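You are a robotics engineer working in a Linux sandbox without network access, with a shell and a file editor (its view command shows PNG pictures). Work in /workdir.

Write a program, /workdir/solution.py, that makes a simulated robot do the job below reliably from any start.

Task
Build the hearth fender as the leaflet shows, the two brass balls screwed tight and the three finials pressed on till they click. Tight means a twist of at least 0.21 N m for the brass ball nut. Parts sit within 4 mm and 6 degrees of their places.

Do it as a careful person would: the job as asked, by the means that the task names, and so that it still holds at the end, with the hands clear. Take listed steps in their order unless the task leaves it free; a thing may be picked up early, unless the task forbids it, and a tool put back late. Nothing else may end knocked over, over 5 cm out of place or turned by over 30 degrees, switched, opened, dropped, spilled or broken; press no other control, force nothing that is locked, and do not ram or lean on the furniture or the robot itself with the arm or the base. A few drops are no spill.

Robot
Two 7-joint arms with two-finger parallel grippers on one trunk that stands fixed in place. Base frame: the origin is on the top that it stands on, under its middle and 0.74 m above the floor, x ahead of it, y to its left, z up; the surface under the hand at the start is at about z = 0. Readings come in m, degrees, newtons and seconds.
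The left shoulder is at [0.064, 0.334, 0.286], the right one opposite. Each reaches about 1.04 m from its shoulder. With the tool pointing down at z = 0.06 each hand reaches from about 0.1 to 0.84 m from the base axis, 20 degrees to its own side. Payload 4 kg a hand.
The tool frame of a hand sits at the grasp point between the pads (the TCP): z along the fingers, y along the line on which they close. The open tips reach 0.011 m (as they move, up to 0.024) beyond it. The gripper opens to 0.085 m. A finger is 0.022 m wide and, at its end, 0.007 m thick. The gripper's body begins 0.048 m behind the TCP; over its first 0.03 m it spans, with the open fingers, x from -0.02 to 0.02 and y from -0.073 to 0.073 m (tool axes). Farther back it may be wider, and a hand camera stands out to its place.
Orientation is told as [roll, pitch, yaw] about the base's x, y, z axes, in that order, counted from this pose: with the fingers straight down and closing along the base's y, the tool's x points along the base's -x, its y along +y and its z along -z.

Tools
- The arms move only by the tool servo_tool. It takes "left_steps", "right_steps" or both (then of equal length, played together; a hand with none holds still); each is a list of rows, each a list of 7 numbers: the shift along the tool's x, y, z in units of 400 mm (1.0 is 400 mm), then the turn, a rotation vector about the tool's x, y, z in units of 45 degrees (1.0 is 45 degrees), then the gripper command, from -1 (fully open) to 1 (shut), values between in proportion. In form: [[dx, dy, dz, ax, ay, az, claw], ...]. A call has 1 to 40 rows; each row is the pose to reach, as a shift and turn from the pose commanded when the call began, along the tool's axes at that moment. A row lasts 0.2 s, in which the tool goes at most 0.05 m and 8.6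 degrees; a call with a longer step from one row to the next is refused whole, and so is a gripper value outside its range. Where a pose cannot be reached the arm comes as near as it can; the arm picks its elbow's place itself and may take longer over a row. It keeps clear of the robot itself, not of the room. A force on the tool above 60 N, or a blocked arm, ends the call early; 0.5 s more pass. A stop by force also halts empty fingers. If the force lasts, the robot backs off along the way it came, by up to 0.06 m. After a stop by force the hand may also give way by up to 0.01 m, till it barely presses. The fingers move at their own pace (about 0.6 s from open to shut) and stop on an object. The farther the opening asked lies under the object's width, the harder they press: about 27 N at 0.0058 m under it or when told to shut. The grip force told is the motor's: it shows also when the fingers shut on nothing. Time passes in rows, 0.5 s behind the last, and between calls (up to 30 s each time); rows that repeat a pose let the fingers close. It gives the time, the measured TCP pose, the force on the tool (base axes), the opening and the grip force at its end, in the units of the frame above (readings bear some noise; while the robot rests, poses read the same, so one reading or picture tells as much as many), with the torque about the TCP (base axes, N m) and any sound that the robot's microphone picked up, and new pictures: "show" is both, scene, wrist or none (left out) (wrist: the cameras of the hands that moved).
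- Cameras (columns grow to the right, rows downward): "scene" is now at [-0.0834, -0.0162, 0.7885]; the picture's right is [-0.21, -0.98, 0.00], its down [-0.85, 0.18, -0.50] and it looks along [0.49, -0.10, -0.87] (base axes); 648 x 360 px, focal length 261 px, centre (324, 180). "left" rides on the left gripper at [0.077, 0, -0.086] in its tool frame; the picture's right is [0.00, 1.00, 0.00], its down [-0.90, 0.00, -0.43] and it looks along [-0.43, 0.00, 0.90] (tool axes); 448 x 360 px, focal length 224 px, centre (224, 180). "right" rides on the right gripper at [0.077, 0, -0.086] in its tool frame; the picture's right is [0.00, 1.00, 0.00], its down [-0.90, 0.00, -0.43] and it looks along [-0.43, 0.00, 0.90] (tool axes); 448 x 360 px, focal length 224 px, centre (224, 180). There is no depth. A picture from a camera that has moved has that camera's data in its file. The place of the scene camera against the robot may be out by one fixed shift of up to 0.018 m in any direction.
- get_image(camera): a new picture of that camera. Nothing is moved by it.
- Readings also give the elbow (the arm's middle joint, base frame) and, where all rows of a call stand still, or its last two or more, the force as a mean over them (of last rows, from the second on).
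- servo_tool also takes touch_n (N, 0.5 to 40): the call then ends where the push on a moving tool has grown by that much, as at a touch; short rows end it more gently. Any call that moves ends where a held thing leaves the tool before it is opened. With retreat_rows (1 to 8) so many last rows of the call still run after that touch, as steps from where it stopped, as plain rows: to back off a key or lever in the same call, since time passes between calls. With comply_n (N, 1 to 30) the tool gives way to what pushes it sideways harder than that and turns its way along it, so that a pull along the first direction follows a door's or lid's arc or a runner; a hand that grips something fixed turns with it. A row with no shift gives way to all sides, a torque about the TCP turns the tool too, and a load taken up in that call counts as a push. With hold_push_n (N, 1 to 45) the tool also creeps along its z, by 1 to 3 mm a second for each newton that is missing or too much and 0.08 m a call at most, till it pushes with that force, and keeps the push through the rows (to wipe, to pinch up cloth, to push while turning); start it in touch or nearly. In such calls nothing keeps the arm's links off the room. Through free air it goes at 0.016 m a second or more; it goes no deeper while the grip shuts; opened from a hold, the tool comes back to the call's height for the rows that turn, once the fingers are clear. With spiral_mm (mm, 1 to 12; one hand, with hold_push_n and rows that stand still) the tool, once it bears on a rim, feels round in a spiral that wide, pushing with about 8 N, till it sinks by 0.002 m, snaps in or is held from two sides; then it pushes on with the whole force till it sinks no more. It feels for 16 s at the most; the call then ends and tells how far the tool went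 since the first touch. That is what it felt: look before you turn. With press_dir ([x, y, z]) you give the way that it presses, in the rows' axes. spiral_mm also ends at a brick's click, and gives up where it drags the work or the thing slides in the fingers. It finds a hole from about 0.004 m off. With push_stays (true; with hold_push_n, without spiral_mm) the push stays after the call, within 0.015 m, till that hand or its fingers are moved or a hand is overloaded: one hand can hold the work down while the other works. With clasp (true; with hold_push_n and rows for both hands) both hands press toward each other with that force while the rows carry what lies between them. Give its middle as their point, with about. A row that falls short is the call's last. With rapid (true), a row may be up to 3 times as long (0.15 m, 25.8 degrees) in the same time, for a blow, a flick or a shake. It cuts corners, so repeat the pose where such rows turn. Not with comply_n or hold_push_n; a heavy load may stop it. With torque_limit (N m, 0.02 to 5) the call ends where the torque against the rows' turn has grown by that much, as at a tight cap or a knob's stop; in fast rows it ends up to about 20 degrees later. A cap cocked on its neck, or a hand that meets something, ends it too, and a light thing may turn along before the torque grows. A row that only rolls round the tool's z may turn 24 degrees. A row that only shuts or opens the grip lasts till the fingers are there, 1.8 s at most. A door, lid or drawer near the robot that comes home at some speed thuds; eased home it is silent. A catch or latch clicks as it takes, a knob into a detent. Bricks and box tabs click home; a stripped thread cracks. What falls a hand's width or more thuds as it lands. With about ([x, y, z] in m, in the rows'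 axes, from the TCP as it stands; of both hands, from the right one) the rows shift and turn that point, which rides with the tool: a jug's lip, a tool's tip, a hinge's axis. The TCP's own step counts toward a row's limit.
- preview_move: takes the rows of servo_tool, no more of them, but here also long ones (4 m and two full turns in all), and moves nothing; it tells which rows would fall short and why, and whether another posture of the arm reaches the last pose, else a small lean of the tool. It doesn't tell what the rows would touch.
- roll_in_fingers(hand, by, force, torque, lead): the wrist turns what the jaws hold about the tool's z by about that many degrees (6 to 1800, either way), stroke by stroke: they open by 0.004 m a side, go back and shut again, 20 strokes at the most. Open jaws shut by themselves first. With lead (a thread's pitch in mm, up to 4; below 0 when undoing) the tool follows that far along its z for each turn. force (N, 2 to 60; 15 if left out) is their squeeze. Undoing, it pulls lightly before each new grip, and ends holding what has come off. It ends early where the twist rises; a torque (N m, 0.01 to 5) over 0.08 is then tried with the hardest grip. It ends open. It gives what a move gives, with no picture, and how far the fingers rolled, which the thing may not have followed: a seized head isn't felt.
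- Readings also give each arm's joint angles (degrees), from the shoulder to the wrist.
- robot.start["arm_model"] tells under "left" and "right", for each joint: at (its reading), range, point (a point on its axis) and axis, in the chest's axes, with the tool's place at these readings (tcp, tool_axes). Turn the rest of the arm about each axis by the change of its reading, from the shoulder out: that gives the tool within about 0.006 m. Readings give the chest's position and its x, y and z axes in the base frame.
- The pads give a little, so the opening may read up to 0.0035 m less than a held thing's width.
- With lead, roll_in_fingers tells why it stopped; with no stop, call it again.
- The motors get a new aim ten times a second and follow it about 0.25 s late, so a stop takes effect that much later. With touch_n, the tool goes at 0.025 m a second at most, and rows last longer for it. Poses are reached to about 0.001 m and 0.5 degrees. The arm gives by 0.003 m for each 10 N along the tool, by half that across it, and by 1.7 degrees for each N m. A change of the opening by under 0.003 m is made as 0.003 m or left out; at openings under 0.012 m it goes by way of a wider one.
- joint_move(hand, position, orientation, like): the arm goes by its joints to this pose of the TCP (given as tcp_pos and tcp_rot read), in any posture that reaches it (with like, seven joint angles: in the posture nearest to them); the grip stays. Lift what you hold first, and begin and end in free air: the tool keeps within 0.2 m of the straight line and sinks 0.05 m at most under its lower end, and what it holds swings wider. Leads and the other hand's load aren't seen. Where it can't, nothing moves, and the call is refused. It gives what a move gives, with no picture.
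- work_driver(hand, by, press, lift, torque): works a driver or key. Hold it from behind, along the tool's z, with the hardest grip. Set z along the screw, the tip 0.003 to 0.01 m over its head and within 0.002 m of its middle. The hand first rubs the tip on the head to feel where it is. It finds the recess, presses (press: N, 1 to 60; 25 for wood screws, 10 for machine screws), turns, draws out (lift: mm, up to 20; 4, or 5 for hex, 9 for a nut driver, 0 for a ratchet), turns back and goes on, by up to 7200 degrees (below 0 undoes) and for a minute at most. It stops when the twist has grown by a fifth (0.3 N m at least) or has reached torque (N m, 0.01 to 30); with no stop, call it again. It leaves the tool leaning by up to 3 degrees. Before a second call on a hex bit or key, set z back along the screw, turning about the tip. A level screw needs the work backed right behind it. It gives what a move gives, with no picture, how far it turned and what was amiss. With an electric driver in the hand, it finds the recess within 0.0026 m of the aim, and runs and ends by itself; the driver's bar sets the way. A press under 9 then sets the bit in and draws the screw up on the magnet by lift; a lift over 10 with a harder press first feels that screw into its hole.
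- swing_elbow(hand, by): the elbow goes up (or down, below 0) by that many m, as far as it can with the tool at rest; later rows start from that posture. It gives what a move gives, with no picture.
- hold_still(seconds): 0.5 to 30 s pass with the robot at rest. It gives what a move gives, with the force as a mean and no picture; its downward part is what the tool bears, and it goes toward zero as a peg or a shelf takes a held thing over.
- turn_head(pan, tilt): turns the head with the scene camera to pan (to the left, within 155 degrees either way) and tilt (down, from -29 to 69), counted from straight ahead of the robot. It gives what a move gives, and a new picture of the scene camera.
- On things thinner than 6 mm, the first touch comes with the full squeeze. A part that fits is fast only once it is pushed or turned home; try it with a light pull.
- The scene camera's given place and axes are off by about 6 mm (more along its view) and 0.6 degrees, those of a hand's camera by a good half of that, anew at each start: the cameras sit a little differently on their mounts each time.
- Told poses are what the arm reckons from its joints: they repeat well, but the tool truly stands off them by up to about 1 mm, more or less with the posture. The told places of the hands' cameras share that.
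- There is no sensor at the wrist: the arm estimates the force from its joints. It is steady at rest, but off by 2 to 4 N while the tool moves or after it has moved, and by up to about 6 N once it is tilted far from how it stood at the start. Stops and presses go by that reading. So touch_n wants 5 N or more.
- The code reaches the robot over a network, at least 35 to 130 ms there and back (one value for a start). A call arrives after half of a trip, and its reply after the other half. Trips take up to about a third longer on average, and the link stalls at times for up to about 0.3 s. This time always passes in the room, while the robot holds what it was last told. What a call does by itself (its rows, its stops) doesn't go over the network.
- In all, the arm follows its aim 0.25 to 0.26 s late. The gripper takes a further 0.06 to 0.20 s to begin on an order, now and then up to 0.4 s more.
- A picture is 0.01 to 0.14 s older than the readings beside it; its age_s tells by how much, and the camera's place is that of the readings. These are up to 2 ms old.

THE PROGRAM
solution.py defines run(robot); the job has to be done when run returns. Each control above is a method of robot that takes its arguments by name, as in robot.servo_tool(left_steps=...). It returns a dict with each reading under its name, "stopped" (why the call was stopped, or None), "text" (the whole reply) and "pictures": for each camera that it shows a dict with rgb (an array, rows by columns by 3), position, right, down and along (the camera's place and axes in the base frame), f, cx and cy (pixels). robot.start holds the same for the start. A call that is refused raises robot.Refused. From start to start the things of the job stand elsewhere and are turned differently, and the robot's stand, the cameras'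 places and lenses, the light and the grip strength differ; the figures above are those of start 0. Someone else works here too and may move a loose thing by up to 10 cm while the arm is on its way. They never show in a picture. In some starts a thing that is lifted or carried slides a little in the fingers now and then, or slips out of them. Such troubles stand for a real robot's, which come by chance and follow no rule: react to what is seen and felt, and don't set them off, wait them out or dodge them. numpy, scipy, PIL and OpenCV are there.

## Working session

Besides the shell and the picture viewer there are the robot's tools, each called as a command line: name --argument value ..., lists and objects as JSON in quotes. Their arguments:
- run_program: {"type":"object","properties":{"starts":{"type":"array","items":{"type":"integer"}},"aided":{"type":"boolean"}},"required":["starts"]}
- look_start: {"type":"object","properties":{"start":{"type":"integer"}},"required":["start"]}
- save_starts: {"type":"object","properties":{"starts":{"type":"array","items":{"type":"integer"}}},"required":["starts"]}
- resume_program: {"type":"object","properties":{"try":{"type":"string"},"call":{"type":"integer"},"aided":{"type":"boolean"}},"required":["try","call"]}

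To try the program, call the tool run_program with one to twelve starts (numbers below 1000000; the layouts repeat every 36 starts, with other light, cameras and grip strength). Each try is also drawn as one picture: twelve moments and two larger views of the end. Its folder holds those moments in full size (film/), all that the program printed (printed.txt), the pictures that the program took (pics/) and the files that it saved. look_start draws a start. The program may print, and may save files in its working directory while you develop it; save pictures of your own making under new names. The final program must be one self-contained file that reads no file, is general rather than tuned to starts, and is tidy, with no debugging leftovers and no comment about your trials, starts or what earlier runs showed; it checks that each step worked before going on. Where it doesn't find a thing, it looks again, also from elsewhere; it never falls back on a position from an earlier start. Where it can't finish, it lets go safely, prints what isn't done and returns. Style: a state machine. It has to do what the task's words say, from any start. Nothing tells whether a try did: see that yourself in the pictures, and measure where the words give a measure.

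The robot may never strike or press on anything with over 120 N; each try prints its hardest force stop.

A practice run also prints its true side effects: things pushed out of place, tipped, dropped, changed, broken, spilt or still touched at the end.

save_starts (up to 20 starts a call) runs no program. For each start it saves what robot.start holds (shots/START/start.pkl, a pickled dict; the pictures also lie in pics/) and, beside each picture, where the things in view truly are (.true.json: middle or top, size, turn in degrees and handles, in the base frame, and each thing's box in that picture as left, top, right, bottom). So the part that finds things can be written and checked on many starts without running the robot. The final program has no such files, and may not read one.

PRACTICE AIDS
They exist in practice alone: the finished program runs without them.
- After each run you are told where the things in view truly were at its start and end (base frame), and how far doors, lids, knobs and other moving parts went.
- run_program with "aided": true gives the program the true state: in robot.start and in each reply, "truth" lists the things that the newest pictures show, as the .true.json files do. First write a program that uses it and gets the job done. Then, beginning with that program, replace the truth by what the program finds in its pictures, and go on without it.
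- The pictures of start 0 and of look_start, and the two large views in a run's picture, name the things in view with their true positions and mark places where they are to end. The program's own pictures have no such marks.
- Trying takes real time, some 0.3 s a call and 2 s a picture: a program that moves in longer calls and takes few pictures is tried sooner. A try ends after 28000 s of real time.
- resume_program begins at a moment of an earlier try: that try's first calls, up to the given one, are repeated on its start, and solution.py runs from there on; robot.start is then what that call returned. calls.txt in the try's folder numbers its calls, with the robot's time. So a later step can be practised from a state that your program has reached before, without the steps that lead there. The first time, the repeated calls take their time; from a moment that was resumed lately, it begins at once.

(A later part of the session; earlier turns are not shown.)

run_program --starts '[240,241,242,246,248,251,253,274,252,257,260,269]'

```text
start 240: the program ran to its end; ended at 1821 s after 724 calls; force stops 0; side effects: none; picture: runs/027_start240/film.png
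truly, at the start (base frame, m): fender base middle [0.352, -0.044, 0.023], turned -84.0 degrees; collared post middle [0.348, 0.302, 0.106], turned -95.0 degrees; twisted bar middle [0.352, 0.35, 0.106], turned -95.0 degrees; knuckled bar middle [0.485, 0.238, 0.013], turned 143.0 degrees; twisted bar middle [0.34, 0.206, 0.106], turned -95.0 degrees; collared post middle [0.344, 0.254, 0.106], turned -95.0 degrees; channel rail middle [0.161, 0.099, 0.006], turned 124.0 degrees; brass rail middle [0.496, -0.035, 0.004], turned -93.0 degrees; forged ring middle [0.36, -0.236, 0.023], turned -5.0 degrees; forged ring middle [0.457, -0.096, 0.023], turned 90.0 degrees; forged ring middle [0.419, -0.279, 0.023], turned 12.0 degrees; forged ring middle [0.17, -0.206, 0.023], turned -107.0 degrees; brass ball nut middle [0.11, -0.225, 0.018], turned -70.0 degrees; bud finial middle [0.394, -0.323, 0.012], turned -160.0 degrees; bud finial middle [0.443, -0.494, 0.012], turned -1.0 degrees; bud finial middle [0.51, -0.249, 0.012], turned -28.0 degrees
truly, at the end (base frame, m): fender base middle [0.352, -0.044, 0.023], turned -84.0 degrees; collared post middle [0.339, 0.075, 0.114], turned -87.0 degrees; twisted bar middle [0.346, 0.015, 0.114], turned -84.0 degrees; knuckled bar middle [0.352, -0.044, 0.114], turned 96.0 degrees; twisted bar middle [0.358, -0.104, 0.114], turned -174.0 degrees; collared post middle [0.364, -0.163, 0.114], turned -86.0 degrees; channel rail middle [0.352, -0.044, 0.14], turned 96.0 degrees; brass rail middle [0.352, -0.044, 0.194], turned -84.0 degrees; forged ring middle [0.361, -0.134, 0.165], turned 95.0 degrees; forged ring middle [0.344, 0.046, 0.166], turned 96.0 degrees; forged ring middle [0.355, -0.074, 0.166], turned 96.0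 degrees; forged ring middle [0.349, -0.014, 0.165], turned -84.0 degrees; brass ball nut middle [0.339, 0.075, 0.215], turned -59.0 degrees; bud finial middle [0.352, -0.045, 0.219], turned -52.0 degrees; bud finial middle [0.346, 0.015, 0.219], turned -95.0 degrees; bud finial middle [0.358, -0.105, 0.219], turned -175.0 degrees
placed 16 setbacks 0 cpu 230 real 3632 calls 724 mem 417

start 241: the program ran to its end; ended at 3044 s after 1351 calls; force stops 0; side effects: none; picture: runs/027_start241/film.png
truly, at the start (base frame, m): fender base middle [0.342, -0.029, 0.023], turned 91.0 degrees; collared post middle [0.379, 0.327, 0.106], turned -85.0 degrees; twisted bar middle [0.375, 0.375, 0.106], turned -85.0 degrees; knuckled bar middle [0.526, 0.274, 0.013], turned -137.0 degrees; twisted bar middle [0.387, 0.231, 0.106], turned -85.0 degrees; collared post middle [0.383, 0.279, 0.106], turned -85.0 degrees; channel rail middle [0.115, 0.025, 0.006], turned 74.0 degrees; brass rail middle [0.497, -0.02, 0.004], turned -90.0 degrees; forged ring middle [0.433, -0.102, 0.023], turned -175.0 degrees; forged ring middle [0.478, -0.257, 0.023], turned -90.0 degrees; forged ring middle [0.133, -0.245, 0.023], turned -34.0 degrees; forged ring middle [0.356, -0.448, 0.023], turned -9.0 degrees; brass ball nut middle [0.235, -0.075, 0.018], turned -166.0 degrees; bud finial middle [0.42, -0.232, 0.012], turned 129.0 degrees; bud finial middle [0.155, -0.363, 0.012], turned 52.0 degrees; bud finial middle [0.433, -0.322, 0.012], turned 39.0 degrees
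truly, at the end (base frame, m): fender base middle [0.342, -0.029, 0.023], turned 91.0 degrees; collared post middle [0.345, -0.149, 0.114], turned -91.0 degrees; twisted bar middle [0.344, -0.089, 0.114], turned -179.0 degrees; knuckled bar middle [0.342, -0.029, 0.114], turned 1.0 degrees; twisted bar middle [0.341, 0.03, 0.114], turned -89.0 degrees; collared post middle [0.339, 0.09, 0.114], turned 179.0 degrees; channel rail middle [0.343, -0.029, 0.14], turned 91.0 degrees; brass rail middle [0.343, -0.029, 0.194], turned -89.0 degrees; forged ring middle [0.343, 0.001, 0.166], turned -88.0 degrees; forged ring middle [0.344, -0.059, 0.166], turned -89.0 degrees; forged ring middle [0.341, 0.061, 0.166], turned 91.0 degrees; forged ring middle [0.344, -0.119, 0.166], turned 91.0 degrees; brass ball nut middle [0.346, -0.149, 0.215], turned 135.0 degrees; bud finial middle [0.342, -0.029, 0.219], turned -72.0 degrees; bud finial middle [0.342, 0.03, 0.219], turned -146.0 degrees; bud finial middle [0.344, -0.089, 0.219], turned 16.0 degrees
placed 16 setbacks 9 cpu 320 real 5522 calls 1351 mem 392

start 242: the program ran to its end; ended at 1877 s after 729 calls; force stops 0; side effects: none; picture: runs/027_start242/film.png
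truly, at the start (base frame, m): fender base middle [0.364, -0.356, 0.023], turned -89.0 degrees; collared post middle [0.335, -0.02, 0.106], turned -90.0 degrees; twisted bar middle [0.335, 0.028, 0.106], turned -90.0 degrees; knuckled bar middle [0.446, -0.094, 0.013], turned 18.0 degrees; twisted bar middle [0.334, -0.116, 0.106], turned -90.0 degrees; collared post middle [0.335, -0.068, 0.106], turned -90.0 degrees; channel rail middle [0.166, -0.31, 0.006], turned -83.0 degrees; brass rail middle [0.498, -0.356, 0.004], turned 96.0 degrees; forged ring middle [0.124, -0.52, 0.023], turned 121.0 degrees; forged ring middle [0.154, -0.751, 0.023], turned 62.0 degrees; forged ring middle [0.193, -0.684, 0.023], turned 53.0 degrees; forged ring middle [0.454, -0.702, 0.023], turned 25.0 degrees; brass ball nut middle [0.552, -0.617, 0.018], turned -137.0 degrees; bud finial middle [0.377, -0.778, 0.012], turned -98.0 degrees; bud finial middle [0.432, -0.562, 0.012], turned -100.0 degrees; bud finial middle [0.093, -0.622, 0.012], turned -109.0 degrees
truly, at the end (base frame, m): fender base middle [0.364, -0.356, 0.023], turned -89.0 degrees; collared post middle [0.367, -0.476, 0.114], turned -91.0 degrees; twisted bar middle [0.363, -0.296, 0.114], turned -178.0 degrees; knuckled bar middle [0.365, -0.356, 0.114], turned -179.0 degrees; twisted bar middle [0.366, -0.416, 0.114], turned -179.0 degrees; collared post middle [0.362, -0.236, 0.114], turned -92.0 degrees; channel rail middle [0.365, -0.356, 0.14], turned -89.0 degrees; brass rail middle [0.364, -0.357, 0.194], turned 91.0 degrees; forged ring middle [0.363, -0.266, 0.166], turned -89.0 degrees; forged ring middle [0.364, -0.326, 0.166], turned 91.0 degrees; forged ring middle [0.366, -0.386, 0.166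], turned 91.0 degrees; forged ring middle [0.367, -0.446, 0.165], turned 91.0 degrees; brass ball nut middle [0.367, -0.476, 0.215], turned 171.0 degrees; bud finial middle [0.365, -0.356, 0.219], turned -119.0 degrees; bud finial middle [0.363, -0.297, 0.219], turned 76.0 degrees; bud finial middle [0.366, -0.416, 0.219], turned -67.0 degrees
placed 16 setbacks 0 cpu 218 real 3777 calls 729 mem 446

start 246: the program ran to its end; ended at 1970 s after 779 calls; force stops 0; side effects: none; picture: runs/027_start246/film.png
truly, at the start (base frame, m): fender base middle [0.361, 0.147, 0.023], turned -95.0 degrees; collared post middle [0.316, 0.491, 0.106], turned -92.0 degrees; twisted bar middle [0.318, 0.539, 0.106], turned -92.0 degrees; knuckled bar middle [0.367, 0.384, 0.098], turned 59.0 degrees; twisted bar middle [0.314, 0.395, 0.106], turned -92.0 degrees; collared post middle [0.315, 0.443, 0.106], turned -92.0 degrees; channel rail middle [0.248, 0.147, 0.006], turned -91.0 degrees; brass rail middle [0.489, 0.307, 0.004], turned 98.0 degrees; forged ring middle [0.176, 0.141, 0.023], turned 172.0 degrees; forged ring middle [0.364, -0.293, 0.023], turned -132.0 degrees; forged ring middle [0.074, -0.064, 0.023], turned -96.0 degrees; forged ring middle [0.125, 0.18, 0.023], turned 10.0 degrees; brass ball nut middle [0.153, -0.277, 0.018], turned -162.0 degrees; bud finial middle [0.274, -0.291, 0.012], turned 8.0 degrees; bud finial middle [0.427, -0.143, 0.012], turned -171.0 degrees; bud finial middle [0.103, 0.086, 0.012], turned -168.0 degrees
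truly, at the end (base frame, m): fender base middle [0.361, 0.147, 0.023], turned -95.0 degrees; collared post middle [0.351, 0.027, 0.114], turned 83.0 degrees; twisted bar middle [0.356, 0.087, 0.114], turned 175.0 degrees; knuckled bar middle [0.361, 0.147, 0.114], turned -5.0 degrees; twisted bar middle [0.366, 0.207, 0.114], turned 176.0 degrees; collared post middle [0.37, 0.266, 0.114], turned 173.0 degrees; channel rail middle [0.361, 0.147, 0.14], turned -95.0 degrees; brass rail middle [0.36, 0.147, 0.194], turned 86.0 degrees; forged ring middle [0.359, 0.117, 0.166], turned 85.0 degrees; forged ring middle [0.369, 0.236, 0.165], turned -95.0 degrees; forged ring middle [0.363, 0.177, 0.166], turned -95.0 degrees; forged ring middle [0.355, 0.057, 0.166], turned -95.0 degrees; brass ball nut middle [0.37, 0.266, 0.215], turned 179.0 degrees; bud finial middle [0.366, 0.207, 0.219], turned 173.0 degrees; bud finial middle [0.356, 0.087, 0.219], turned 177.0 degrees; bud finial middle [0.361, 0.147, 0.219], turned -168.0 degrees
placed 16 setbacks 2 cpu 219 real 3737 calls 779 mem 376

start 248: the program ran to its end; ended at 1111 s after 483 calls; force stops 0; side effects: none; picture: runs/027_start248/film.png
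truly, at the start (base frame, m): fender base middle [0.375, 0.081, 0.023], turned -96.0 degrees; collared post middle [0.36, 0.418, 0.106], turned -90.0 degrees; twisted bar middle [0.36, 0.466, 0.106], turned -90.0 degrees; knuckled bar middle [0.424, 0.446, 0.013], turned -169.0 degrees; twisted bar middle [0.36, 0.322, 0.106], turned -90.0 degrees; collared post middle [0.36, 0.37, 0.106], turned -90.0 degrees; channel rail middle [0.159, 0.192, 0.006], turned 95.0 degrees; brass rail middle [0.5, 0.106, 0.004], turned 85.0 degrees; forged ring middle [0.584, -0.211, 0.023], turned -46.0 degrees; forged ring middle [0.556, -0.29, 0.023], turned -129.0 degrees; forged ring middle [0.339, -0.28, 0.023], turned -35.0 degrees; forged ring middle [0.352, -0.174, 0.023], turned 11.0 degrees; brass ball nut middle [0.145, -0.255, 0.018], turned -56.0 degrees; bud finial middle [0.455, -0.275, 0.012], turned 111.0 degrees; bud finial middle [0.369, -0.434, 0.012], turned 41.0 degrees; bud finial middle [0.48, -0.111, 0.012], turned 160.0 degrees
truly, at the end (base frame, m): fender base middle [0.375, 0.081, 0.023], turned -96.0 degrees; collared post middle [0.387, 0.201, 0.114], turned -96.0 degrees; twisted bar middle [0.368, 0.022, 0.114], turned 174.0 degrees; knuckled bar middle [0.374, 0.081, 0.114], turned 84.0 degrees; twisted bar middle [0.381, 0.141, 0.114], turned -96.0 degrees; collared post middle [0.362, -0.038, 0.114], turned -96.0 degrees; channel rail middle [0.334, 0.019, 0.017], turned 85.0 degrees; brass rail middle [0.5, 0.106, 0.004], turned 85.0 degrees; forged ring middle [0.584, -0.211, 0.023], turned -46.0 degrees; forged ring middle [0.556, -0.29, 0.023], turned -129.0 degrees; forged ring middle [0.339, -0.28, 0.023], turned -35.0 degrees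; forged ring middle [0.352, -0.174, 0.023], turned 11.0 degrees; brass ball nut middle [0.145, -0.255, 0.018], turned -56.0 degrees; bud finial middle [0.455, -0.275, 0.012], turned 111.0 degrees; bud finial middle [0.369, -0.434, 0.012], turned 41.0 degrees; bud finial middle [0.48, -0.111, 0.012], turned 160.0 degrees
placed 5 setbacks 2 cpu 278 real 2096 calls 483 mem 385

start 251: the program ran to its end; ended at 1614 s after 654 calls; force stops 0; side effects: none; picture: runs/027_start251/film.png
truly, at the start (base frame, m): fender base middle [0.36, 0.065, 0.023], turned -90.0 degrees; collared post middle [0.352, 0.409, 0.106], turned -96.0 degrees; twisted bar middle [0.357, 0.457, 0.106], turned -96.0 degrees; knuckled bar middle [0.457, 0.285, 0.013], turned 5.0 degrees; twisted bar middle [0.343, 0.314, 0.106], turned -96.0 degrees; collared post middle [0.348, 0.362, 0.106], turned -96.0 degrees; channel rail middle [0.25, 0.243, 0.006], turned -85.0 degrees; brass rail middle [0.512, 0.064, 0.004], turned -88.0 degrees; forged ring middle [0.599, -0.196, 0.023], turned -45.0 degrees; forged ring middle [0.345, -0.156, 0.023], turned 109.0 degrees; forged ring middle [0.526, -0.214, 0.023], turned 178.0 degrees; forged ring middle [0.076, -0.225, 0.023], turned -130.0 degrees; brass ball nut middle [0.092, -0.067, 0.018], turned -152.0 degrees; bud finial middle [0.225, 0.012, 0.012], turned -120.0 degrees; bud finial middle [0.438, -0.398, 0.012], turned 172.0 degrees; bud finial middle [0.177, -0.25, 0.012], turned -3.0 degrees
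truly, at the end (base frame, m): fender base middle [0.36, 0.065, 0.023], turned -90.0 degrees; collared post middle [0.36, 0.185, 0.114], turned 178.0 degrees; twisted bar middle [0.36, 0.125, 0.114], turned -91.0 degrees; knuckled bar middle [0.36, 0.065, 0.114], turned 90.0 degrees; twisted bar middle [0.361, 0.005, 0.114], turned 180.0 degrees; collared post middle [0.36, -0.055, 0.114], turned 178.0 degrees; channel rail middle [0.36, 0.066, 0.14], turned -90.0 degrees; brass rail middle [0.36, 0.065, 0.194], turned -90.0 degrees; forged ring middle [0.361, -0.025, 0.165], turned -91.0 degrees; forged ring middle [0.362, 0.035, 0.166], turned 90.0 degrees; forged ring middle [0.361, 0.095, 0.166], turned -90.0 degrees; forged ring middle [0.361, 0.156, 0.166], turned -92.0 degrees; brass ball nut middle [0.36, -0.055, 0.215], turned 151.0 degrees; bud finial middle [0.361, 0.005, 0.219], turned -167.0 degrees; bud finial middle [0.359, 0.065, 0.219], turned -163.0 degrees; bud finial middle [0.361, 0.125, 0.219], turned -161.0 degrees
placed 16 setbacks 0 cpu 198 real 3371 calls 654 mem 379

start 253: the program ran to its end; ended at 2023 s after 814 calls; force stops 0; side effects: none; picture: runs/027_start253/film.png
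truly, at the start (base frame, m): fender base middle [0.36, 0.065, 0.023], turned -90.0 degrees; collared post middle [0.387, 0.414, 0.106], turned -85.0 degrees; twisted bar middle [0.382, 0.462, 0.106], turned -85.0 degrees; knuckled bar middle [0.205, 0.326, 0.013], turned 28.0 degrees; twisted bar middle [0.395, 0.318, 0.106], turned -85.0 degrees; collared post middle [0.391, 0.366, 0.106], turned -85.0 degrees; channel rail middle [0.256, 0.057, 0.006], turned -89.0 degrees; brass rail middle [0.472, 0.264, 0.004], turned 91.0 degrees; forged ring middle [0.103, -0.031, 0.023], turned -71.0 degrees; forged ring middle [0.164, 0.095, 0.023], turned 67.0 degrees; forged ring middle [0.336, -0.417, 0.023], turned 60.0 degrees; forged ring middle [0.202, -0.031, 0.023], turned -153.0 degrees; brass ball nut middle [0.435, -0.246, 0.018], turned 105.0 degrees; bud finial middle [0.182, -0.233, 0.012], turned 25.0 degrees; bud finial middle [0.472, 0.082, 0.012], turned -120.0 degrees; bud finial middle [0.52, -0.259, 0.012], turned 130.0 degrees
truly, at the end (base frame, m): fender base middle [0.36, 0.065, 0.023], turned -90.0 degrees; collared post middle [0.36, -0.055, 0.114], turned 88.0 degrees; twisted bar middle [0.361, 0.125, 0.114], turned -90.0 degrees; knuckled bar middle [0.36, 0.065, 0.114], turned 90.0 degrees; twisted bar middle [0.36, 0.005, 0.114], turned 180.0 degrees; collared post middle [0.36, 0.185, 0.114], turned 178.0 degrees; channel rail middle [0.36, 0.065, 0.14], turned -90.0 degrees; brass rail middle [0.36, 0.065, 0.194], turned 90.0 degrees; forged ring middle [0.361, -0.025, 0.166], turned -92.0 degrees; forged ring middle [0.357, 0.035, 0.166], turned 90.0 degrees; forged ring middle [0.36, 0.155, 0.166], turned 90.0 degrees; forged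 ring middle [0.36, 0.095, 0.166], turned -90.0 degrees; brass ball nut middle [0.36, 0.185, 0.215], turned 53.0 degrees; bud finial middle [0.362, 0.125, 0.219], turned -166.0 degrees; bud finial middle [0.36, 0.005, 0.219], turned 179.0 degrees; bud finial middle [0.36, 0.065, 0.219], turned -178.0 degrees
placed 16 setbacks 1 cpu 282 real 3974 calls 814 mem 399

start 274: the program ran to its end; ended at 1807 s after 717 calls; force stops 0; side effects: none; picture: runs/027_start274/film.png
truly, at the start (base frame, m): fender base middle [0.36, -0.285, 0.023], turned -90.0 degrees; collared post middle [0.347, 0.06, 0.106], turned -87.0 degrees; twisted bar middle [0.345, 0.108, 0.106], turned -87.0 degrees; knuckled bar middle [0.438, 0.02, 0.013], turned 3.0 degrees; twisted bar middle [0.352, -0.036, 0.106], turned -87.0 degrees; collared post middle [0.35, 0.012, 0.106], turned -87.0 degrees; channel rail middle [0.244, -0.244, 0.006], turned -92.0 degrees; brass rail middle [0.474, -0.264, 0.004], turned -93.0 degrees; forged ring middle [0.576, -0.656, 0.023], turned -59.0 degrees; forged ring middle [0.559, -0.573, 0.023], turned -65.0 degrees; forged ring middle [0.439, -0.707, 0.023], turned 106.0 degrees; brass ball nut middle [0.42, -0.579, 0.018], turned -110.0 degrees; bud finial middle [0.15, -0.363, 0.012], turned -89.0 degrees; bud finial middle [0.178, -0.213, 0.012], turned 70.0 degrees; bud finial middle [0.346, -0.506, 0.012], turned 13.0 degrees; brass ball nut middle [0.417, -0.507, 0.018], turned -39.0 degrees
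truly, at the end (base frame, m): fender base middle [0.36, -0.285, 0.023], turned -90.0 degrees; collared post middle [0.36, -0.405, 0.114], turned -93.0 degrees; twisted bar middle [0.36, -0.344, 0.114], turned -90.0 degrees; knuckled bar middle [0.36, -0.285, 0.114], turned 90.0 degrees; twisted bar middle [0.36, -0.225, 0.114], turned 180.0 degrees; collared post middle [0.36, -0.165, 0.114], turned -93.0 degrees; channel rail middle [0.36, -0.285, 0.14], turned -90.0 degrees; brass rail middle [0.36, -0.284, 0.194], turned -90.0 degrees; forged ring middle [0.361, -0.314, 0.165], turned -90.0 degrees; forged ring middle [0.361, -0.374, 0.166], turned 90.0 degrees; forged ring middle [0.362, -0.195, 0.165], turned -90.0 degrees; forged ring middle [0.361, -0.255, 0.166], turned 90.0 degrees; brass ball nut middle [0.36, -0.165, 0.215], turned 16.0 degrees; bud finial middle [0.359, -0.343, 0.219], turned -75.0 degrees; bud finial middle [0.36, -0.225, 0.219], turned 167.0 degrees; bud finial middle [0.36, -0.285, 0.219], turned 119.0 degrees
placed 16 setbacks 1 cpu 209 real 3646 calls 717 mem 437

start 252: the program ran to its end; ended at 1897 s after 744 calls; force stops 0; side effects: none; picture: runs/027_start252/film.png
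truly, at the start (base frame, m): fender base middle [0.354, -0.172, 0.023], turned -91.0 degrees; collared post middle [0.272, 0.162, 0.106], turned -68.0 degrees; twisted bar middle [0.254, 0.207, 0.106], turned -68.0 degrees; knuckled bar middle [0.319, 0.31, 0.013], turned -32.0 degrees; twisted bar middle [0.308, 0.073, 0.106], turned -68.0 degrees; collared post middle [0.29, 0.118, 0.106], turned -68.0 degrees; channel rail middle [0.233, -0.183, 0.006], turned -84.0 degrees; brass rail middle [0.461, -0.224, 0.004], turned -90.0 degrees; forged ring middle [0.173, -0.366, 0.023], turned -121.0 degrees; forged ring middle [0.345, -0.652, 0.023], turned -22.0 degrees; forged ring middle [0.58, -0.498, 0.023], turned -2.0 degrees; forged ring middle [0.392, -0.513, 0.023], turned -112.0 degrees; brass ball nut middle [0.195, -0.644, 0.018], turned 106.0 degrees; bud finial middle [0.115, -0.156, 0.012], turned -26.0 degrees; bud finial middle [0.343, -0.474, 0.012], turned -44.0 degrees; bud finial middle [0.192, -0.531, 0.012], turned -104.0 degrees
truly, at the end (base frame, m): fender base middle [0.354, -0.172, 0.023], turned -91.0 degrees; collared post middle [0.352, -0.292, 0.114], turned -93.0 degrees; twisted bar middle [0.355, -0.112, 0.114], turned -91.0 degrees; knuckled bar middle [0.354, -0.172, 0.114], turned -1.0 degrees; twisted bar middle [0.353, -0.232, 0.114], turned 180.0 degrees; collared post middle [0.355, -0.052, 0.114], turned -93.0 degrees; channel rail middle [0.354, -0.172, 0.14], turned -91.0 degrees; brass rail middle [0.353, -0.172, 0.194], turned -91.0 degrees; forged ring middle [0.355, -0.081, 0.165], turned -92.0 degrees; forged ring middle [0.354, -0.142, 0.166], turned 89.0 degrees; forged ring middle [0.353, -0.262, 0.165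], turned 89.0 degrees; forged ring middle [0.354, -0.202, 0.166], turned -91.0 degrees; brass ball nut middle [0.355, -0.052, 0.215], turned -129.0 degrees; bud finial middle [0.355, -0.112, 0.219], turned -179.0 degrees; bud finial middle [0.353, -0.233, 0.219], turned 147.0 degrees; bud finial middle [0.354, -0.173, 0.219], turned 136.0 degrees
placed 16 setbacks 1 cpu 222 real 3833 calls 744 mem 450

start 257: the program ran to its end; ended at 1670 s after 644 calls; force stops 0; side effects: none; picture: runs/027_start257/film.png
truly, at the start (base frame, m): fender base middle [0.348, 0.063, 0.023], turned -89.0 degrees; collared post middle [0.389, 0.397, 0.106], turned -86.0 degrees; twisted bar middle [0.385, 0.451, 0.106], turned -86.0 degrees; knuckled bar middle [0.383, 0.41, 0.052], turned 121.0 degrees; twisted bar middle [0.395, 0.302, 0.106], turned -86.0 degrees; collared post middle [0.392, 0.35, 0.106], turned -86.0 degrees; channel rail middle [0.127, 0.046, 0.006], turned -84.0 degrees; brass rail middle [0.489, -0.012, 0.004], turned -94.0 degrees; forged ring middle [0.216, -0.119, 0.023], turned 87.0 degrees; forged ring middle [0.37, -0.423, 0.023], turned -59.0 degrees; forged ring middle [0.316, -0.115, 0.023], turned -149.0 degrees; forged ring middle [0.365, -0.27, 0.023], turned 168.0 degrees; brass ball nut middle [0.117, -0.14, 0.018], turned -112.0 degrees; bud finial middle [0.222, 0.05, 0.012], turned -96.0 degrees; bud finial middle [0.343, -0.325, 0.012], turned -110.0 degrees; bud finial middle [0.146, -0.201, 0.012], turned -101.0 degrees
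truly, at the end (base frame, m): fender base middle [0.348, 0.063, 0.023], turned -89.0 degrees; collared post middle [0.349, -0.057, 0.114], turned -92.0 degrees; twisted bar middle [0.348, 0.124, 0.114], turned -90.0 degrees; knuckled bar middle [0.348, 0.064, 0.114], turned 91.0 degrees; twisted bar middle [0.349, 0.004, 0.114], turned 1.0 degrees; collared post middle [0.347, 0.183, 0.114], turned -92.0 degrees; channel rail middle [0.348, 0.063, 0.14], turned -89.0 degrees; brass rail middle [0.348, 0.063, 0.194], turned -89.0 degrees; forged ring middle [0.348, 0.093, 0.166], turned 91.0 degrees; forged ring middle [0.348, 0.153, 0.165], turned -90.0 degrees; forged ring middle [0.35, 0.034, 0.166], turned -89.0 degrees; forged ring middle [0.351, -0.026, 0.166], turned 91.0 degrees; brass ball nut middle [0.347, 0.183, 0.215], turned 10.0 degrees; bud finial middle [0.349, 0.004, 0.219], turned 165.0 degrees; bud finial middle [0.348, 0.124, 0.219], turned 180.0 degrees; bud finial middle [0.348, 0.064, 0.219], turned -166.0 degrees
placed 16 setbacks 0 cpu 214 real 3399 calls 644 mem 390

start 260: the program ran to its end; ended at 1742 s after 662 calls; force stops 0; side effects: none; picture: runs/027_start260/film.png
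truly, at the start (base frame, m): fender base middle [0.518, -0.029, 0.023], turned -178.0 degrees; collared post middle [0.858, -0.016, 0.106], turned -180.0 degrees; twisted bar middle [0.906, -0.016, 0.106], turned -180.0 degrees; knuckled bar middle [0.765, 0.186, 0.013], turned 69.0 degrees; twisted bar middle [0.762, -0.016, 0.106], turned -180.0 degrees; collared post middle [0.81, -0.016, 0.106], turned -180.0 degrees; channel rail middle [0.609, 0.112, 0.006], turned 171.0 degrees; brass rail middle [0.528, -0.162, 0.004], turned 178.0 degrees; forged ring middle [0.184, 0.193, 0.023], turned -125.0 degrees; forged ring middle [0.252, -0.118, 0.023], turned -36.0 degrees; forged ring middle [0.101, -0.133, 0.023], turned -52.0 degrees; forged ring middle [0.372, 0.173, 0.023], turned -147.0 degrees; brass ball nut middle [0.233, -0.222, 0.018], turned -39.0 degrees; bud finial middle [0.538, 0.192, 0.012], turned 19.0 degrees; bud finial middle [0.301, -0.002, 0.012], turned 112.0 degrees; bud finial middle [0.298, 0.238, 0.012], turned 31.0 degrees
truly, at the end (base frame, m): fender base middle [0.518, -0.029, 0.023], turned -178.0 degrees; twisted bar middle [0.578, -0.027, 0.114], turned -88.0 degrees; twisted bar middle [0.458, -0.031, 0.114], turned -178.0 degrees; collared post middle [0.398, -0.034, 0.114], turned -180.0 degrees; channel rail middle [0.518, -0.029, 0.14], turned -178.0 degrees; brass rail middle [0.518, -0.03, 0.194], turned -178.0 degrees; forged ring middle [0.428, -0.034, 0.165], turned -178.0 degrees; forged ring middle [0.608, -0.025, 0.165], turned 3.0 degrees; forged ring middle [0.548, -0.026, 0.166], turned -178.0 degrees; brass ball nut middle [0.638, -0.025, 0.215], turned -66.0 degrees; bud finial middle [0.458, -0.031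, 0.219], turned -176.0 degrees; bud finial middle [0.579, -0.028, 0.219], turned 94.0 degrees; bud finial middle [0.519, -0.029, 0.219], turned -162.0 degrees; brass ball nut middle [0.398, -0.034, 0.215], turned -123.0 degrees
placed 16 setbacks 1 cpu 213 real 3449 calls 662 mem 355

start 269: the program ran to its end; ended at 1736 s after 635 calls; force stops 0; side effects: none; picture: runs/027_start269/film.png
truly, at the start (base frame, m): fender base middle [0.317, 0.069, 0.023], turned -97.0 degrees; collared post middle [0.313, 0.42, 0.106], turned -78.0 degrees; twisted bar middle [0.304, 0.467, 0.106], turned -78.0 degrees; knuckled bar middle [0.281, 0.324, 0.098], turned -133.0 degrees; twisted bar middle [0.333, 0.326, 0.106], turned -78.0 degrees; collared post middle [0.323, 0.373, 0.106], turned -78.0 degrees; channel rail middle [0.135, 0.004, 0.006], turned 98.0 degrees; brass rail middle [0.467, 0.211, 0.004], turned -94.0 degrees; forged ring middle [0.511, -0.289, 0.023], turned 34.0 degrees; forged ring middle [0.496, -0.119, 0.023], turned 43.0 degrees; forged ring middle [0.305, -0.444, 0.023], turned -142.0 degrees; forged ring middle [0.215, -0.466, 0.023], turned 92.0 degrees; brass ball nut middle [0.429, -0.187, 0.018], turned -105.0 degrees; bud finial middle [0.097, -0.198, 0.012], turned -15.0 degrees; bud finial middle [0.334, -0.291, 0.012], turned -101.0 degrees; bud finial middle [0.501, -0.032, 0.012], turned -106.0 degrees
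truly, at the end (base frame, m): fender base middle [0.317, 0.069, 0.023], turned -97.0 degrees; collared post middle [0.303, -0.05, 0.114], turned 81.0 degrees; twisted bar middle [0.31, 0.009, 0.114], turned 83.0 degrees; knuckled bar middle [0.316, 0.069, 0.114], turned 173.0 degrees; twisted bar middle [0.324, 0.128, 0.114], turned -97.0 degrees; collared post middle [0.331, 0.188, 0.114], turned -99.0 degrees; channel rail middle [0.317, 0.069, 0.14], turned 83.0 degrees; brass rail middle [0.316, 0.069, 0.194], turned -97.0 degrees; forged ring middle [0.314, 0.039, 0.166], turned 83.0 degrees; forged ring middle [0.32, 0.098, 0.165], turned 83.0 degrees; forged ring middle [0.307, -0.02, 0.165], turned -97.0 degrees; forged ring middle [0.329, 0.158, 0.166], turned -97.0 degrees; brass ball nut middle [0.303, -0.05, 0.215], turned -169.0 degrees; bud finial middle [0.31, 0.009, 0.219], turned -98.0 degrees; bud finial middle [0.316, 0.069, 0.219], turned -68.0 degrees; bud finial middle [0.324, 0.127, 0.219], turned 173.0 degrees
placed 16 setbacks 0 cpu 267 real 3552 calls 635 mem 383
```

```bash
cd /workdir; rm -rf runs/027*/pics; for r in runs/027*; do echo "$r: $(grep "PRINT Setback" $r/log.txt | sed 's/PRINT Setback: the //; s/arm was stopped on its way: stopped (.* hand): //' | cut -c1-50 | tr '\n' '|') shoves $(grep -c '== shove' $r/log.txt) $(grep 'PRINT \(Not\|The\)' $r/log.txt | cut -c1-40)"; done; grep -n "SETBACK\|== shove\|== survey\|  move \|^    chan" runs/027_start248/log.txt | cut -c1-170 | tail -32
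```

```text
runs/027_start240:  shoves 0 PRINT The fender is built.
runs/027_start241: bud finial does not go in|bud finial is not where it was|bud finial does not go in|bud finial does not go in|bud finial does not go in|bud finial does not go in|bud finial does not go in|bud finial does not go in|bud finial is not where it was| shoves 0 PRINT The fender is built.
runs/027_start242:  shoves 0 PRINT The fender is built.
runs/027_start246: knuckled bar is not where it was|fingers did not shut on the brass ball nut| shoves 0 PRINT The fender is built.
runs/027_start248: knuckled bar has slipped out|right the held thing left the tool; the commanded | shoves 5 PRINT Not done: channel rail (step 4), f
runs/027_start251:  shoves 0 PRINT The fender is built.
runs/027_start252: brass ball nut is not where it was| shoves 0 PRINT The fender is built.
runs/027_start253: brass rail has slipped out| shoves 0 PRINT The fender is built.
runs/027_start257:  shoves 0 PRINT The fender is built.
runs/027_start260: brass ball nut is not where it was| shoves 0 PRINT The fender is built.
runs/027_start269:  shoves 0 PRINT The fender is built.
runs/027_start274: fingers did not shut on the brass ball nut| shoves 0 PRINT The fender is built.
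4:== survey cpu 3 real 24
78:    channel rail [0.159, 0.19, 0.006] z[0.0, 0.0, 1.0] 0.76
92:  move collared post [0.359, 0.417, 0.106] z[0.0, -0.01, 1.0] 0.69 left to slot 0 cost 0.2 grip [-0.0, -0.0, 0.165] lean 0 open 0.036000000000000004
144:  move collared post [0.36, 0.369, 0.106] z[0.01, -0.0, 1.0] 0.67 left to slot 1 cost 0.5 grip [0.0, 0.0, 0.165] lean 0 open 0.036000000000000004
192:  move knuckled bar [0.424, 0.444, 0.013] z[-0.17, 0.98, -0.09] 0.84 left to [0.09, -0.099, 0.022] cost 5.3 grip [-0.013, -0.0, 0.042] lean 5 open 0.02600000000000000
230:  move knuckled bar [0.174, -0.051, 0.013] z[0.86, 0.5, -0.09] 0.98 right to slot 2 cost 5.1 grip [-0.016, 0.0, 0.122] lean 40 open 0.036000000000000004
247:!! SETBACK the knuckled bar has slipped out
267:    channel rail [0.158, 0.192, 0.006] z[0.0, 0.0, 1.0] 0.86
281:  move knuckled bar [0.177, -0.047, 0.013] z[0.86, 0.5, -0.09] 0.99 right to slot 2 cost 5.0 grip [-0.016, 0.0, 0.122] lean 40 open 0.036000000000000004
331:  move twisted bar [0.36, 0.321, 0.107] z[-0.0, -0.0, 1.0] 0.67 left to slot 3 cost 0.3 grip [0.0, 0.0, 0.165] lean 0 open 0.036000000000000004
379:  move twisted bar [0.36, 0.465, 0.106] z[-0.0, -0.0, 1.0] 0.73 left to slot 4 cost 0.5 grip [0.0, 0.0, 0.165] lean 0 open 0.036000000000000004
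429:  move channel rail [0.158, 0.192, 0.006] z[0.0, 0.0, 1.0] 0.86 right to slot 5 cost 2.3 grip [-0.03, 0.0, 0.025] lean 0 open 0.05
447:!! SETBACK the right arm was stopped on its way: stopped (right hand): the held thing left the tool; the commanded pose is now the measured one
474:    channel rail [0.333, 0.019, 0.022] z[-0.0, 0.07, 1.0] 0.60
477:== shove cpu 163 real 1448
478:== survey cpu 165 real 1450
540:    channel rail [0.333, 0.018, 0.018] z[0.18, 0.07, 0.98] 0.73
543:== shove cpu 193 real 1632
544:== survey cpu 195 real 1634
598:    channel rail [0.334, 0.017, 0.018] z[0.08, 0.08, 0.99] 0.72
601:== shove cpu 219 real 1776
602:== survey cpu 221 real 1778
662:    channel rail [0.334, 0.018, 0.018] z[0.03, 0.08, 1.0] 0.72
665:== shove cpu 247 real 1927
666:== survey cpu 249 real 1929
723:    channel rail [0.333, 0.017, 0.017] z[0.03, 0.08, 1.0] 0.68
726:== shove cpu 275 real 2082
727:== survey cpu 277 real 2085
743:    channel rail [0.333, 0.017, 0.017] z[0.03, 0.08, 1.0] 0.68
```

View /workdir/runs/027_start248/film.png

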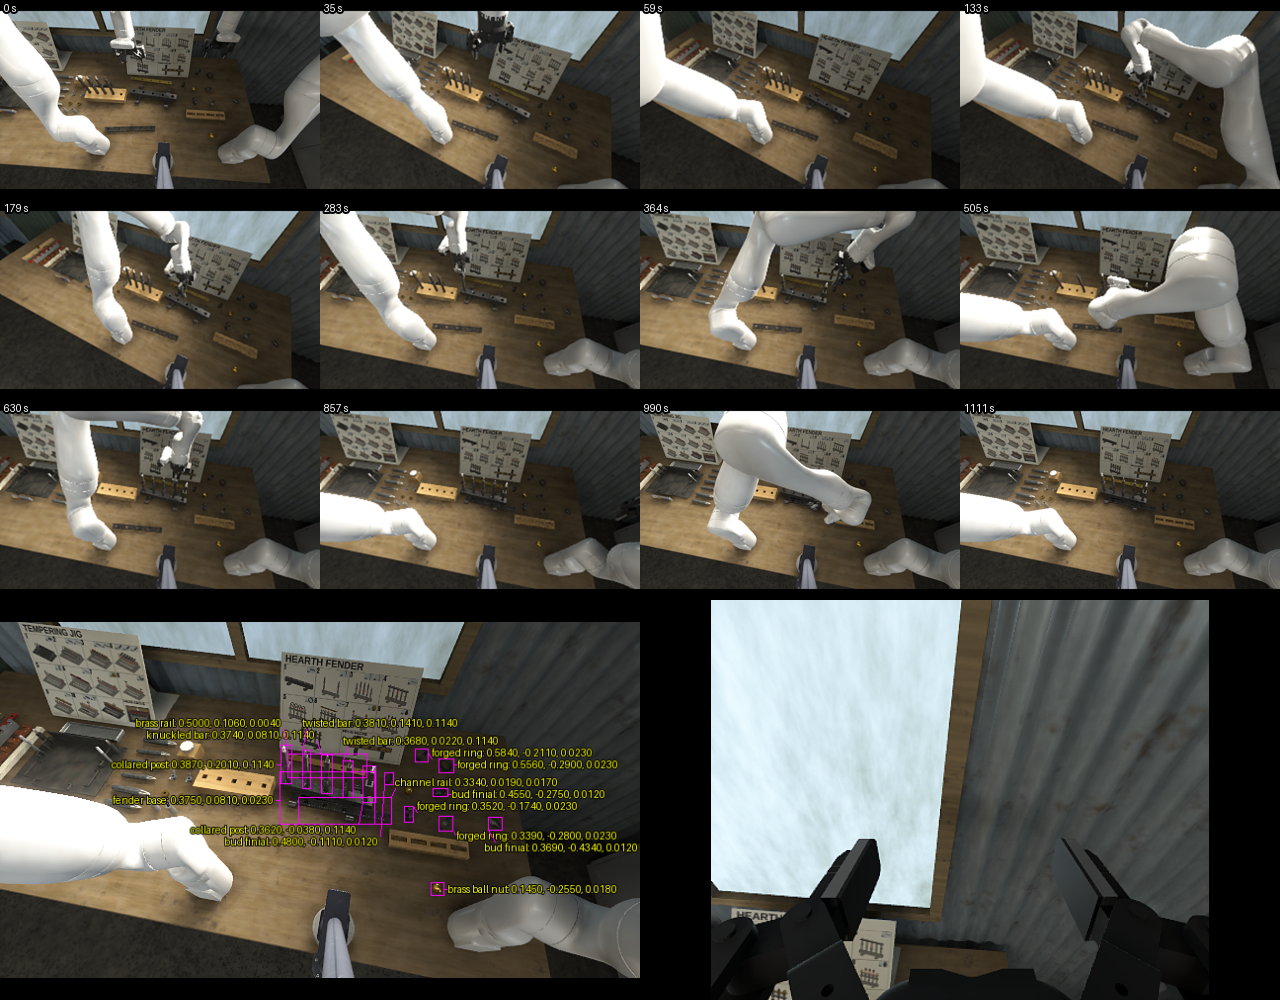

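```bash
cd /workdir && a=$(grep -n "move bud finial" runs/027_start241/log.txt | head -1 | cut -d: -f1); tail -n +$a runs/027_start241/log.txt | grep "  move \|height\|SETBACK\|put lean\|  load\|  fender \|PRINT Step\|== click\|== put_aside\|  pre \|snap" | sed 's/bud finial //; s/ cpu .*//; s/support.*moved/moved/' | cut -c1-135 | head -150
```

```text
  move [0.421, -0.231, 0.012] z[0.62, -0.78, 0.02] 0.98 right to slot 13 cost 3.7 grip [-0.014, -0.0, 0.029] lean 44 open 0.048
  pre [0.421, -0.231, 0.012] z[0.62, -0.79, 0.02] 0.98 moved [0.0, 0.1, 0.2] [0.5, -0.0, -0.0]  
  put lean 45 cost 0.9
  load mid [-0.3, 0.6, -0.2] rot [-0.0, -0.0, -0.0] 
  fender True 0.74 [-0.3, 0.1, 0.0] [0.0, 0.0, -0.5] 
  height 2.1
== click
  #598 servo r t1566 [0.3462, -0.0436, 0.2277] [0.8, 45.5, -73.0] F [-0.6, -0.6, 17.2] g 0.0239 {'hold_push_n': 18} heard: snap
  height 0.1
PRINT Step 8: a is in place
  move [0.434, -0.322, 0.012] z[-0.77, -0.64, 0.02] 0.90 right to [0.45, -0.025, 0.0] cost 5.1 grip [-0.016, 0.0, 0.025] lean 24 open 0
  pre [0.434, -0.322, 0.012] z[-0.77, -0.63, 0.02] 0.90 moved [0.0, 0.3, 0.1] [0.3, -0.0, -0.0]  
  put lean 65 cost 1.4
  load mid [-0.3, 1.4, -0.2] rot [0.1, -0.1, 0.1] 
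  move [0.448, -0.025, 0.021] z[-0.0, 0.0, 1.0] 0.94 right to slot 14 cost 0.5 grip [0.0, 0.0, 0.034] lean 0 open 0.048
  pre [0.448, -0.025, 0.021] z[-0.0, -0.0, 1.0] 0.94 moved [-0.0, -0.1, -0.0] [0.0, -0.0, 0.0]  
  put lean 0 cost 0.1
  load mid [0.2, -0.7, 0.1] rot [0.1, 0.0, 0.0] 
  fender True 0.7 [0.9, -0.4, 0.0] [0.0, 0.0, 0.3] 
  height 1.0
== click
  height 1.3
  put lean 0 cost 0.2
  load mid [-0.1, -0.6, -0.1] rot [0.1, -0.0, -0.0] 
  fender True 0.66 [0.9, 1.0, 0.0] [0.0, 0.0, -0.1] 
  height -7.3
!! SETBACK the does not go in
== put_aside
  put lean 0 cost 0.3
  load mid [-0.0, 0.3, -0.0] rot [-0.0, -0.0, 0.0] 
    fender base [0.342, -0.029, 0.023] z[0.0, 0.0, 1.0] 0.95
  move [0.525, -0.4, 0.021] z[0.0, 0.0, 1.0] 0.97 right to slot 14 cost 0.4 grip [0.0, 0.0, 0.034] lean 0 open 0.048
!! SETBACK the is not where it was
  pre [0.525, -0.4, 0.021] z[0.0, 0.0, 1.0] 0.97 moved [0.0, 0.0, 0.0] [0.0, 0.0, 0.0]  
    fender base [0.344, -0.03, 0.023] z[0.0, 0.0, 1.0] 0.76
  move [0.582, -0.32, 0.021] z[-0.0, 0.0, 1.0] 0.97 right to slot 14 cost 0.6 grip [0.0, 0.0, 0.034] lean 0 open 0.048
  pre [0.582, -0.32, 0.021] z[-0.0, -0.0, 1.0] 0.97 moved [-0.1, 0.1, -0.0] [0.0, -0.0, 0.0]  
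  put lean 0 cost 0.1
  load mid [0.1, 0.7, 0.1] rot [-0.0, 0.0, 0.0] 
  fender True 0.71 [0.9, 1.0, 0.0] [0.0, 0.0, 0.3] 
  height 0.9
== click
  height 0.9
  put lean 0 cost 0.1
  load mid [-0.0, 0.2, -0.0] rot [-0.0, -0.0, 0.0] 
  fender True 0.75 [0.4, 0.6, 0.0] [0.0, 0.0, -0.2] 
  height -6.6
!! SETBACK the does not go in
== put_aside
  put lean 0 cost 0.3
  load mid [-0.1, 0.7, -0.1] rot [-0.1, -0.0, 0.0] 
    fender base [0.342, -0.028, 0.023] z[0.0, 0.0, 1.0] 0.94
  move [0.525, -0.398, 0.021] z[-0.0, 0.0, 1.0] 0.98 right to slot 14 cost 0.7 grip [0.0, 0.0, 0.034] lean 0 open 0.048
  pre [0.525, -0.398, 0.021] z[0.0, 0.0, 1.0] 0.98 moved [0.1, 0.2, -0.0] [-0.0, 0.0, 0.0]  
  put lean 0 cost 0.1
  load mid [0.2, 0.6, 0.2] rot [-0.0, 0.0, -0.0] 
  fender True 0.7 [-0.5, 0.7, 0.0] [0.0, 0.0, -0.0] 
  height 1.3
== click
  height -0.1
  put lean 0 cost 0.1
  load mid [0.0, -0.2, 0.0] rot [-0.0, -0.0, 0.0] 
  fender True 0.7 [-0.2, -0.8, 0.0] [0.0, 0.0, -0.3] 
  height -8.1
!! SETBACK the does not go in
== put_aside
  put lean 0 cost 0.3
  load mid [-0.0, -0.1, -0.0] rot [0.0, -0.0, -0.0] 
    fender base [0.342, -0.029, 0.023] z[0.0, 0.0, 1.0] 0.94
  move [0.524, -0.4, 0.021] z[0.0, 0.0, 1.0] 0.97 right to slot 14 cost 0.6 grip [0.0, 0.0, 0.034] lean 0 open 0.048
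  pre [0.524, -0.4, 0.021] z[-0.0, 0.0, 1.0] 0.97 moved [0.2, 0.1, -0.0] [-0.0, -0.0, -0.0]  
  put lean 0 cost 0.1
  load mid [0.0, 0.3, 0.0] rot [0.1, 0.0, 0.0] 
  fender True 0.69 [-0.5, 0.1, 0.0] [0.0, 0.0, -0.1] 
  height 1.2
== click
  height 1.1
  put lean 0 cost 0.1
  load mid [-0.0, -0.2, -0.0] rot [0.0, 0.0, 0.0] 
  fender True 0.69 [0.3, -0.4, 0.0] [0.0, 0.0, 0.0] 
  height -6.8
!! SETBACK the does not go in
== put_aside
  put lean 0 cost 0.3
  load mid [0.0, 0.6, 0.0] rot [-0.0, 0.0, 0.0] 
    fender base [0.342, -0.029, 0.023] z[0.0, 0.0, 1.0] 0.94
  move [0.525, -0.399, 0.021] z[-0.0, 0.0, 1.0] 0.98 right to slot 14 cost 0.7 grip [0.0, 0.0, 0.034] lean 0 open 0.048
  pre [0.525, -0.399, 0.021] z[0.0, 0.0, 1.0] 0.98 moved [-0.0, 0.0, 0.0] [-0.0, 0.0, 0.0]  
  put lean 0 cost 0.2
  load mid [0.1, 0.4, 0.1] rot [-0.2, 0.0, -0.0] 
  fender True 0.69 [0.1, 0.2, 0.0] [0.0, 0.0, -0.1] 
  height 0.7
== click
  height -0.2
  put lean 0 cost 0.1
  load mid [-0.0, 0.2, -0.0] rot [-0.0, 0.0, 0.0] 
  fender True 0.63 [-1.0, -0.8, 0.0] [0.0, 0.0, 0.2] 
  height -6.7
!! SETBACK the does not go in
== put_aside
  put lean 0 cost 0.3
  load mid [-0.0, 0.2, -0.0] rot [-0.0, -0.0, 0.0] 
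    fender base [0.342, -0.029, 0.023] z[0.0, 0.0, 1.0] 0.93
  move [0.525, -0.399, 0.021] z[0.0, 0.0, 1.0] 0.97 right to slot 14 cost 0.4 grip [0.0, 0.0, 0.034] lean 0 open 0.048
  pre [0.525, -0.399, 0.021] z[-0.0, -0.0, 1.0] 0.97 moved [-0.2, -0.1, -0.0] [0.0, -0.0, 0.0]  
  put lean 0 cost 0.1
  load mid [0.3, -0.7, 0.2] rot [0.1, 0.0, 0.0] 
  fender True 0.67 [-1.0, 0.1, 0.0] [0.0, 0.0, -0.0] 
  height 1.2
== click
  height -0.3
  put lean 0 cost 0.1
  load mid [-0.0, -0.1, -0.0] rot [0.0, -0.0, -0.0] 
  fender True 0.67 [0.3, -0.1, 0.0] [0.0, 0.0, -0.0] 
  height -7.7
!! SETBACK the does not go in
== put_aside
  put lean 0 cost 0.3
  load mid [-0.0, -0.6, -0.0] rot [0.0, 0.0, -0.0] 
    fender base [0.342, -0.029, 0.023] z[0.0, 0.0, 1.0] 0.94
  move [0.524, -0.399, 0.021] z[-0.0, 0.0, 1.0] 0.99 right to slot 14 cost 0.4 grip [0.0, 0.0, 0.034] lean 0 open 0.048
  pre [0.524, -0.399, 0.021] z[-0.0, -0.0, 1.0] 0.99 moved [-0.1, -0.2, -0.0] [0.0, -0.0, 0.0]  
  put lean 0 cost 0.1
  load mid [0.2, 0.0, 0.1] rot [0.1, 0.0, 0.0] 
  fender True 0.66 [0.3, 0.2, 0.0] [0.0, 0.0, -0.2] 
  height 0.7
== click
  height 0.2
  put lean 0 cost 0.0
  load mid [-0.0, -0.0, -0.0] rot [0.0, -0.0, -0.0] 
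  fender True 0.64 [0.4, -0.1, 0.0] [0.0, 0.0, -0.0] 
  height -7.2
!! SETBACK the does not go in
== put_aside
  put lean 0 cost 0.3
  load mid [-0.0, 0.5, -0.0] rot [-0.0, -0.0, 0.0] 
    fender base [0.342, -0.029, 0.023] z[0.0, 0.0, 1.0] 0.94
  move [0.535, -0.364, 0.011] z[0.23, 0.94, -0.24] 0.95 left to slot 14 cost 6.0 grip [-0.017, 0.0, 0.024] lean 39 open 0.048
  pre [0.534, -0.363, 0.011] z[0.24, 0.94, -0.24] 0.95 moved [-0.2, 0.7, 0.9] [0.6, 0.0, 0.8]  
  put lean 65 cost 1.9
  load mid [0.1, -0.1, 0.1] rot [-0.0, 0.0, 0.0] 
  fender True 0.64 [0.8, -1.0, 0.0] [0.0, 0.0, -0.4] 
  height 2.4
== click
  #1254 servo l t2829 [0.3243, -0.0891, 0.2172] [-0.8, -66.3, 1.7] F [-3.2, 0.0, 25.7] g 0.0228 {'hold_push_n': 26} heard: snap
  height -5.3
PRINT Step 8: a is in place
  move [0.156, -0.362, 0.012] z[-0.64, -0.77, 0.02] 0.95 left to [0.45, -0.045, 0.016] cost 3.2 grip [-0.016, 0.0, 0.011] lean 26 open 
  pre [0.156, -0.362, 0.012] z[-0.63, -0.78, 0.02] 0.95 moved [-0.0, -0.8, -0.3] [-0.4, 0.0, -0.0]  
  put lean 11 cost 0.9
```

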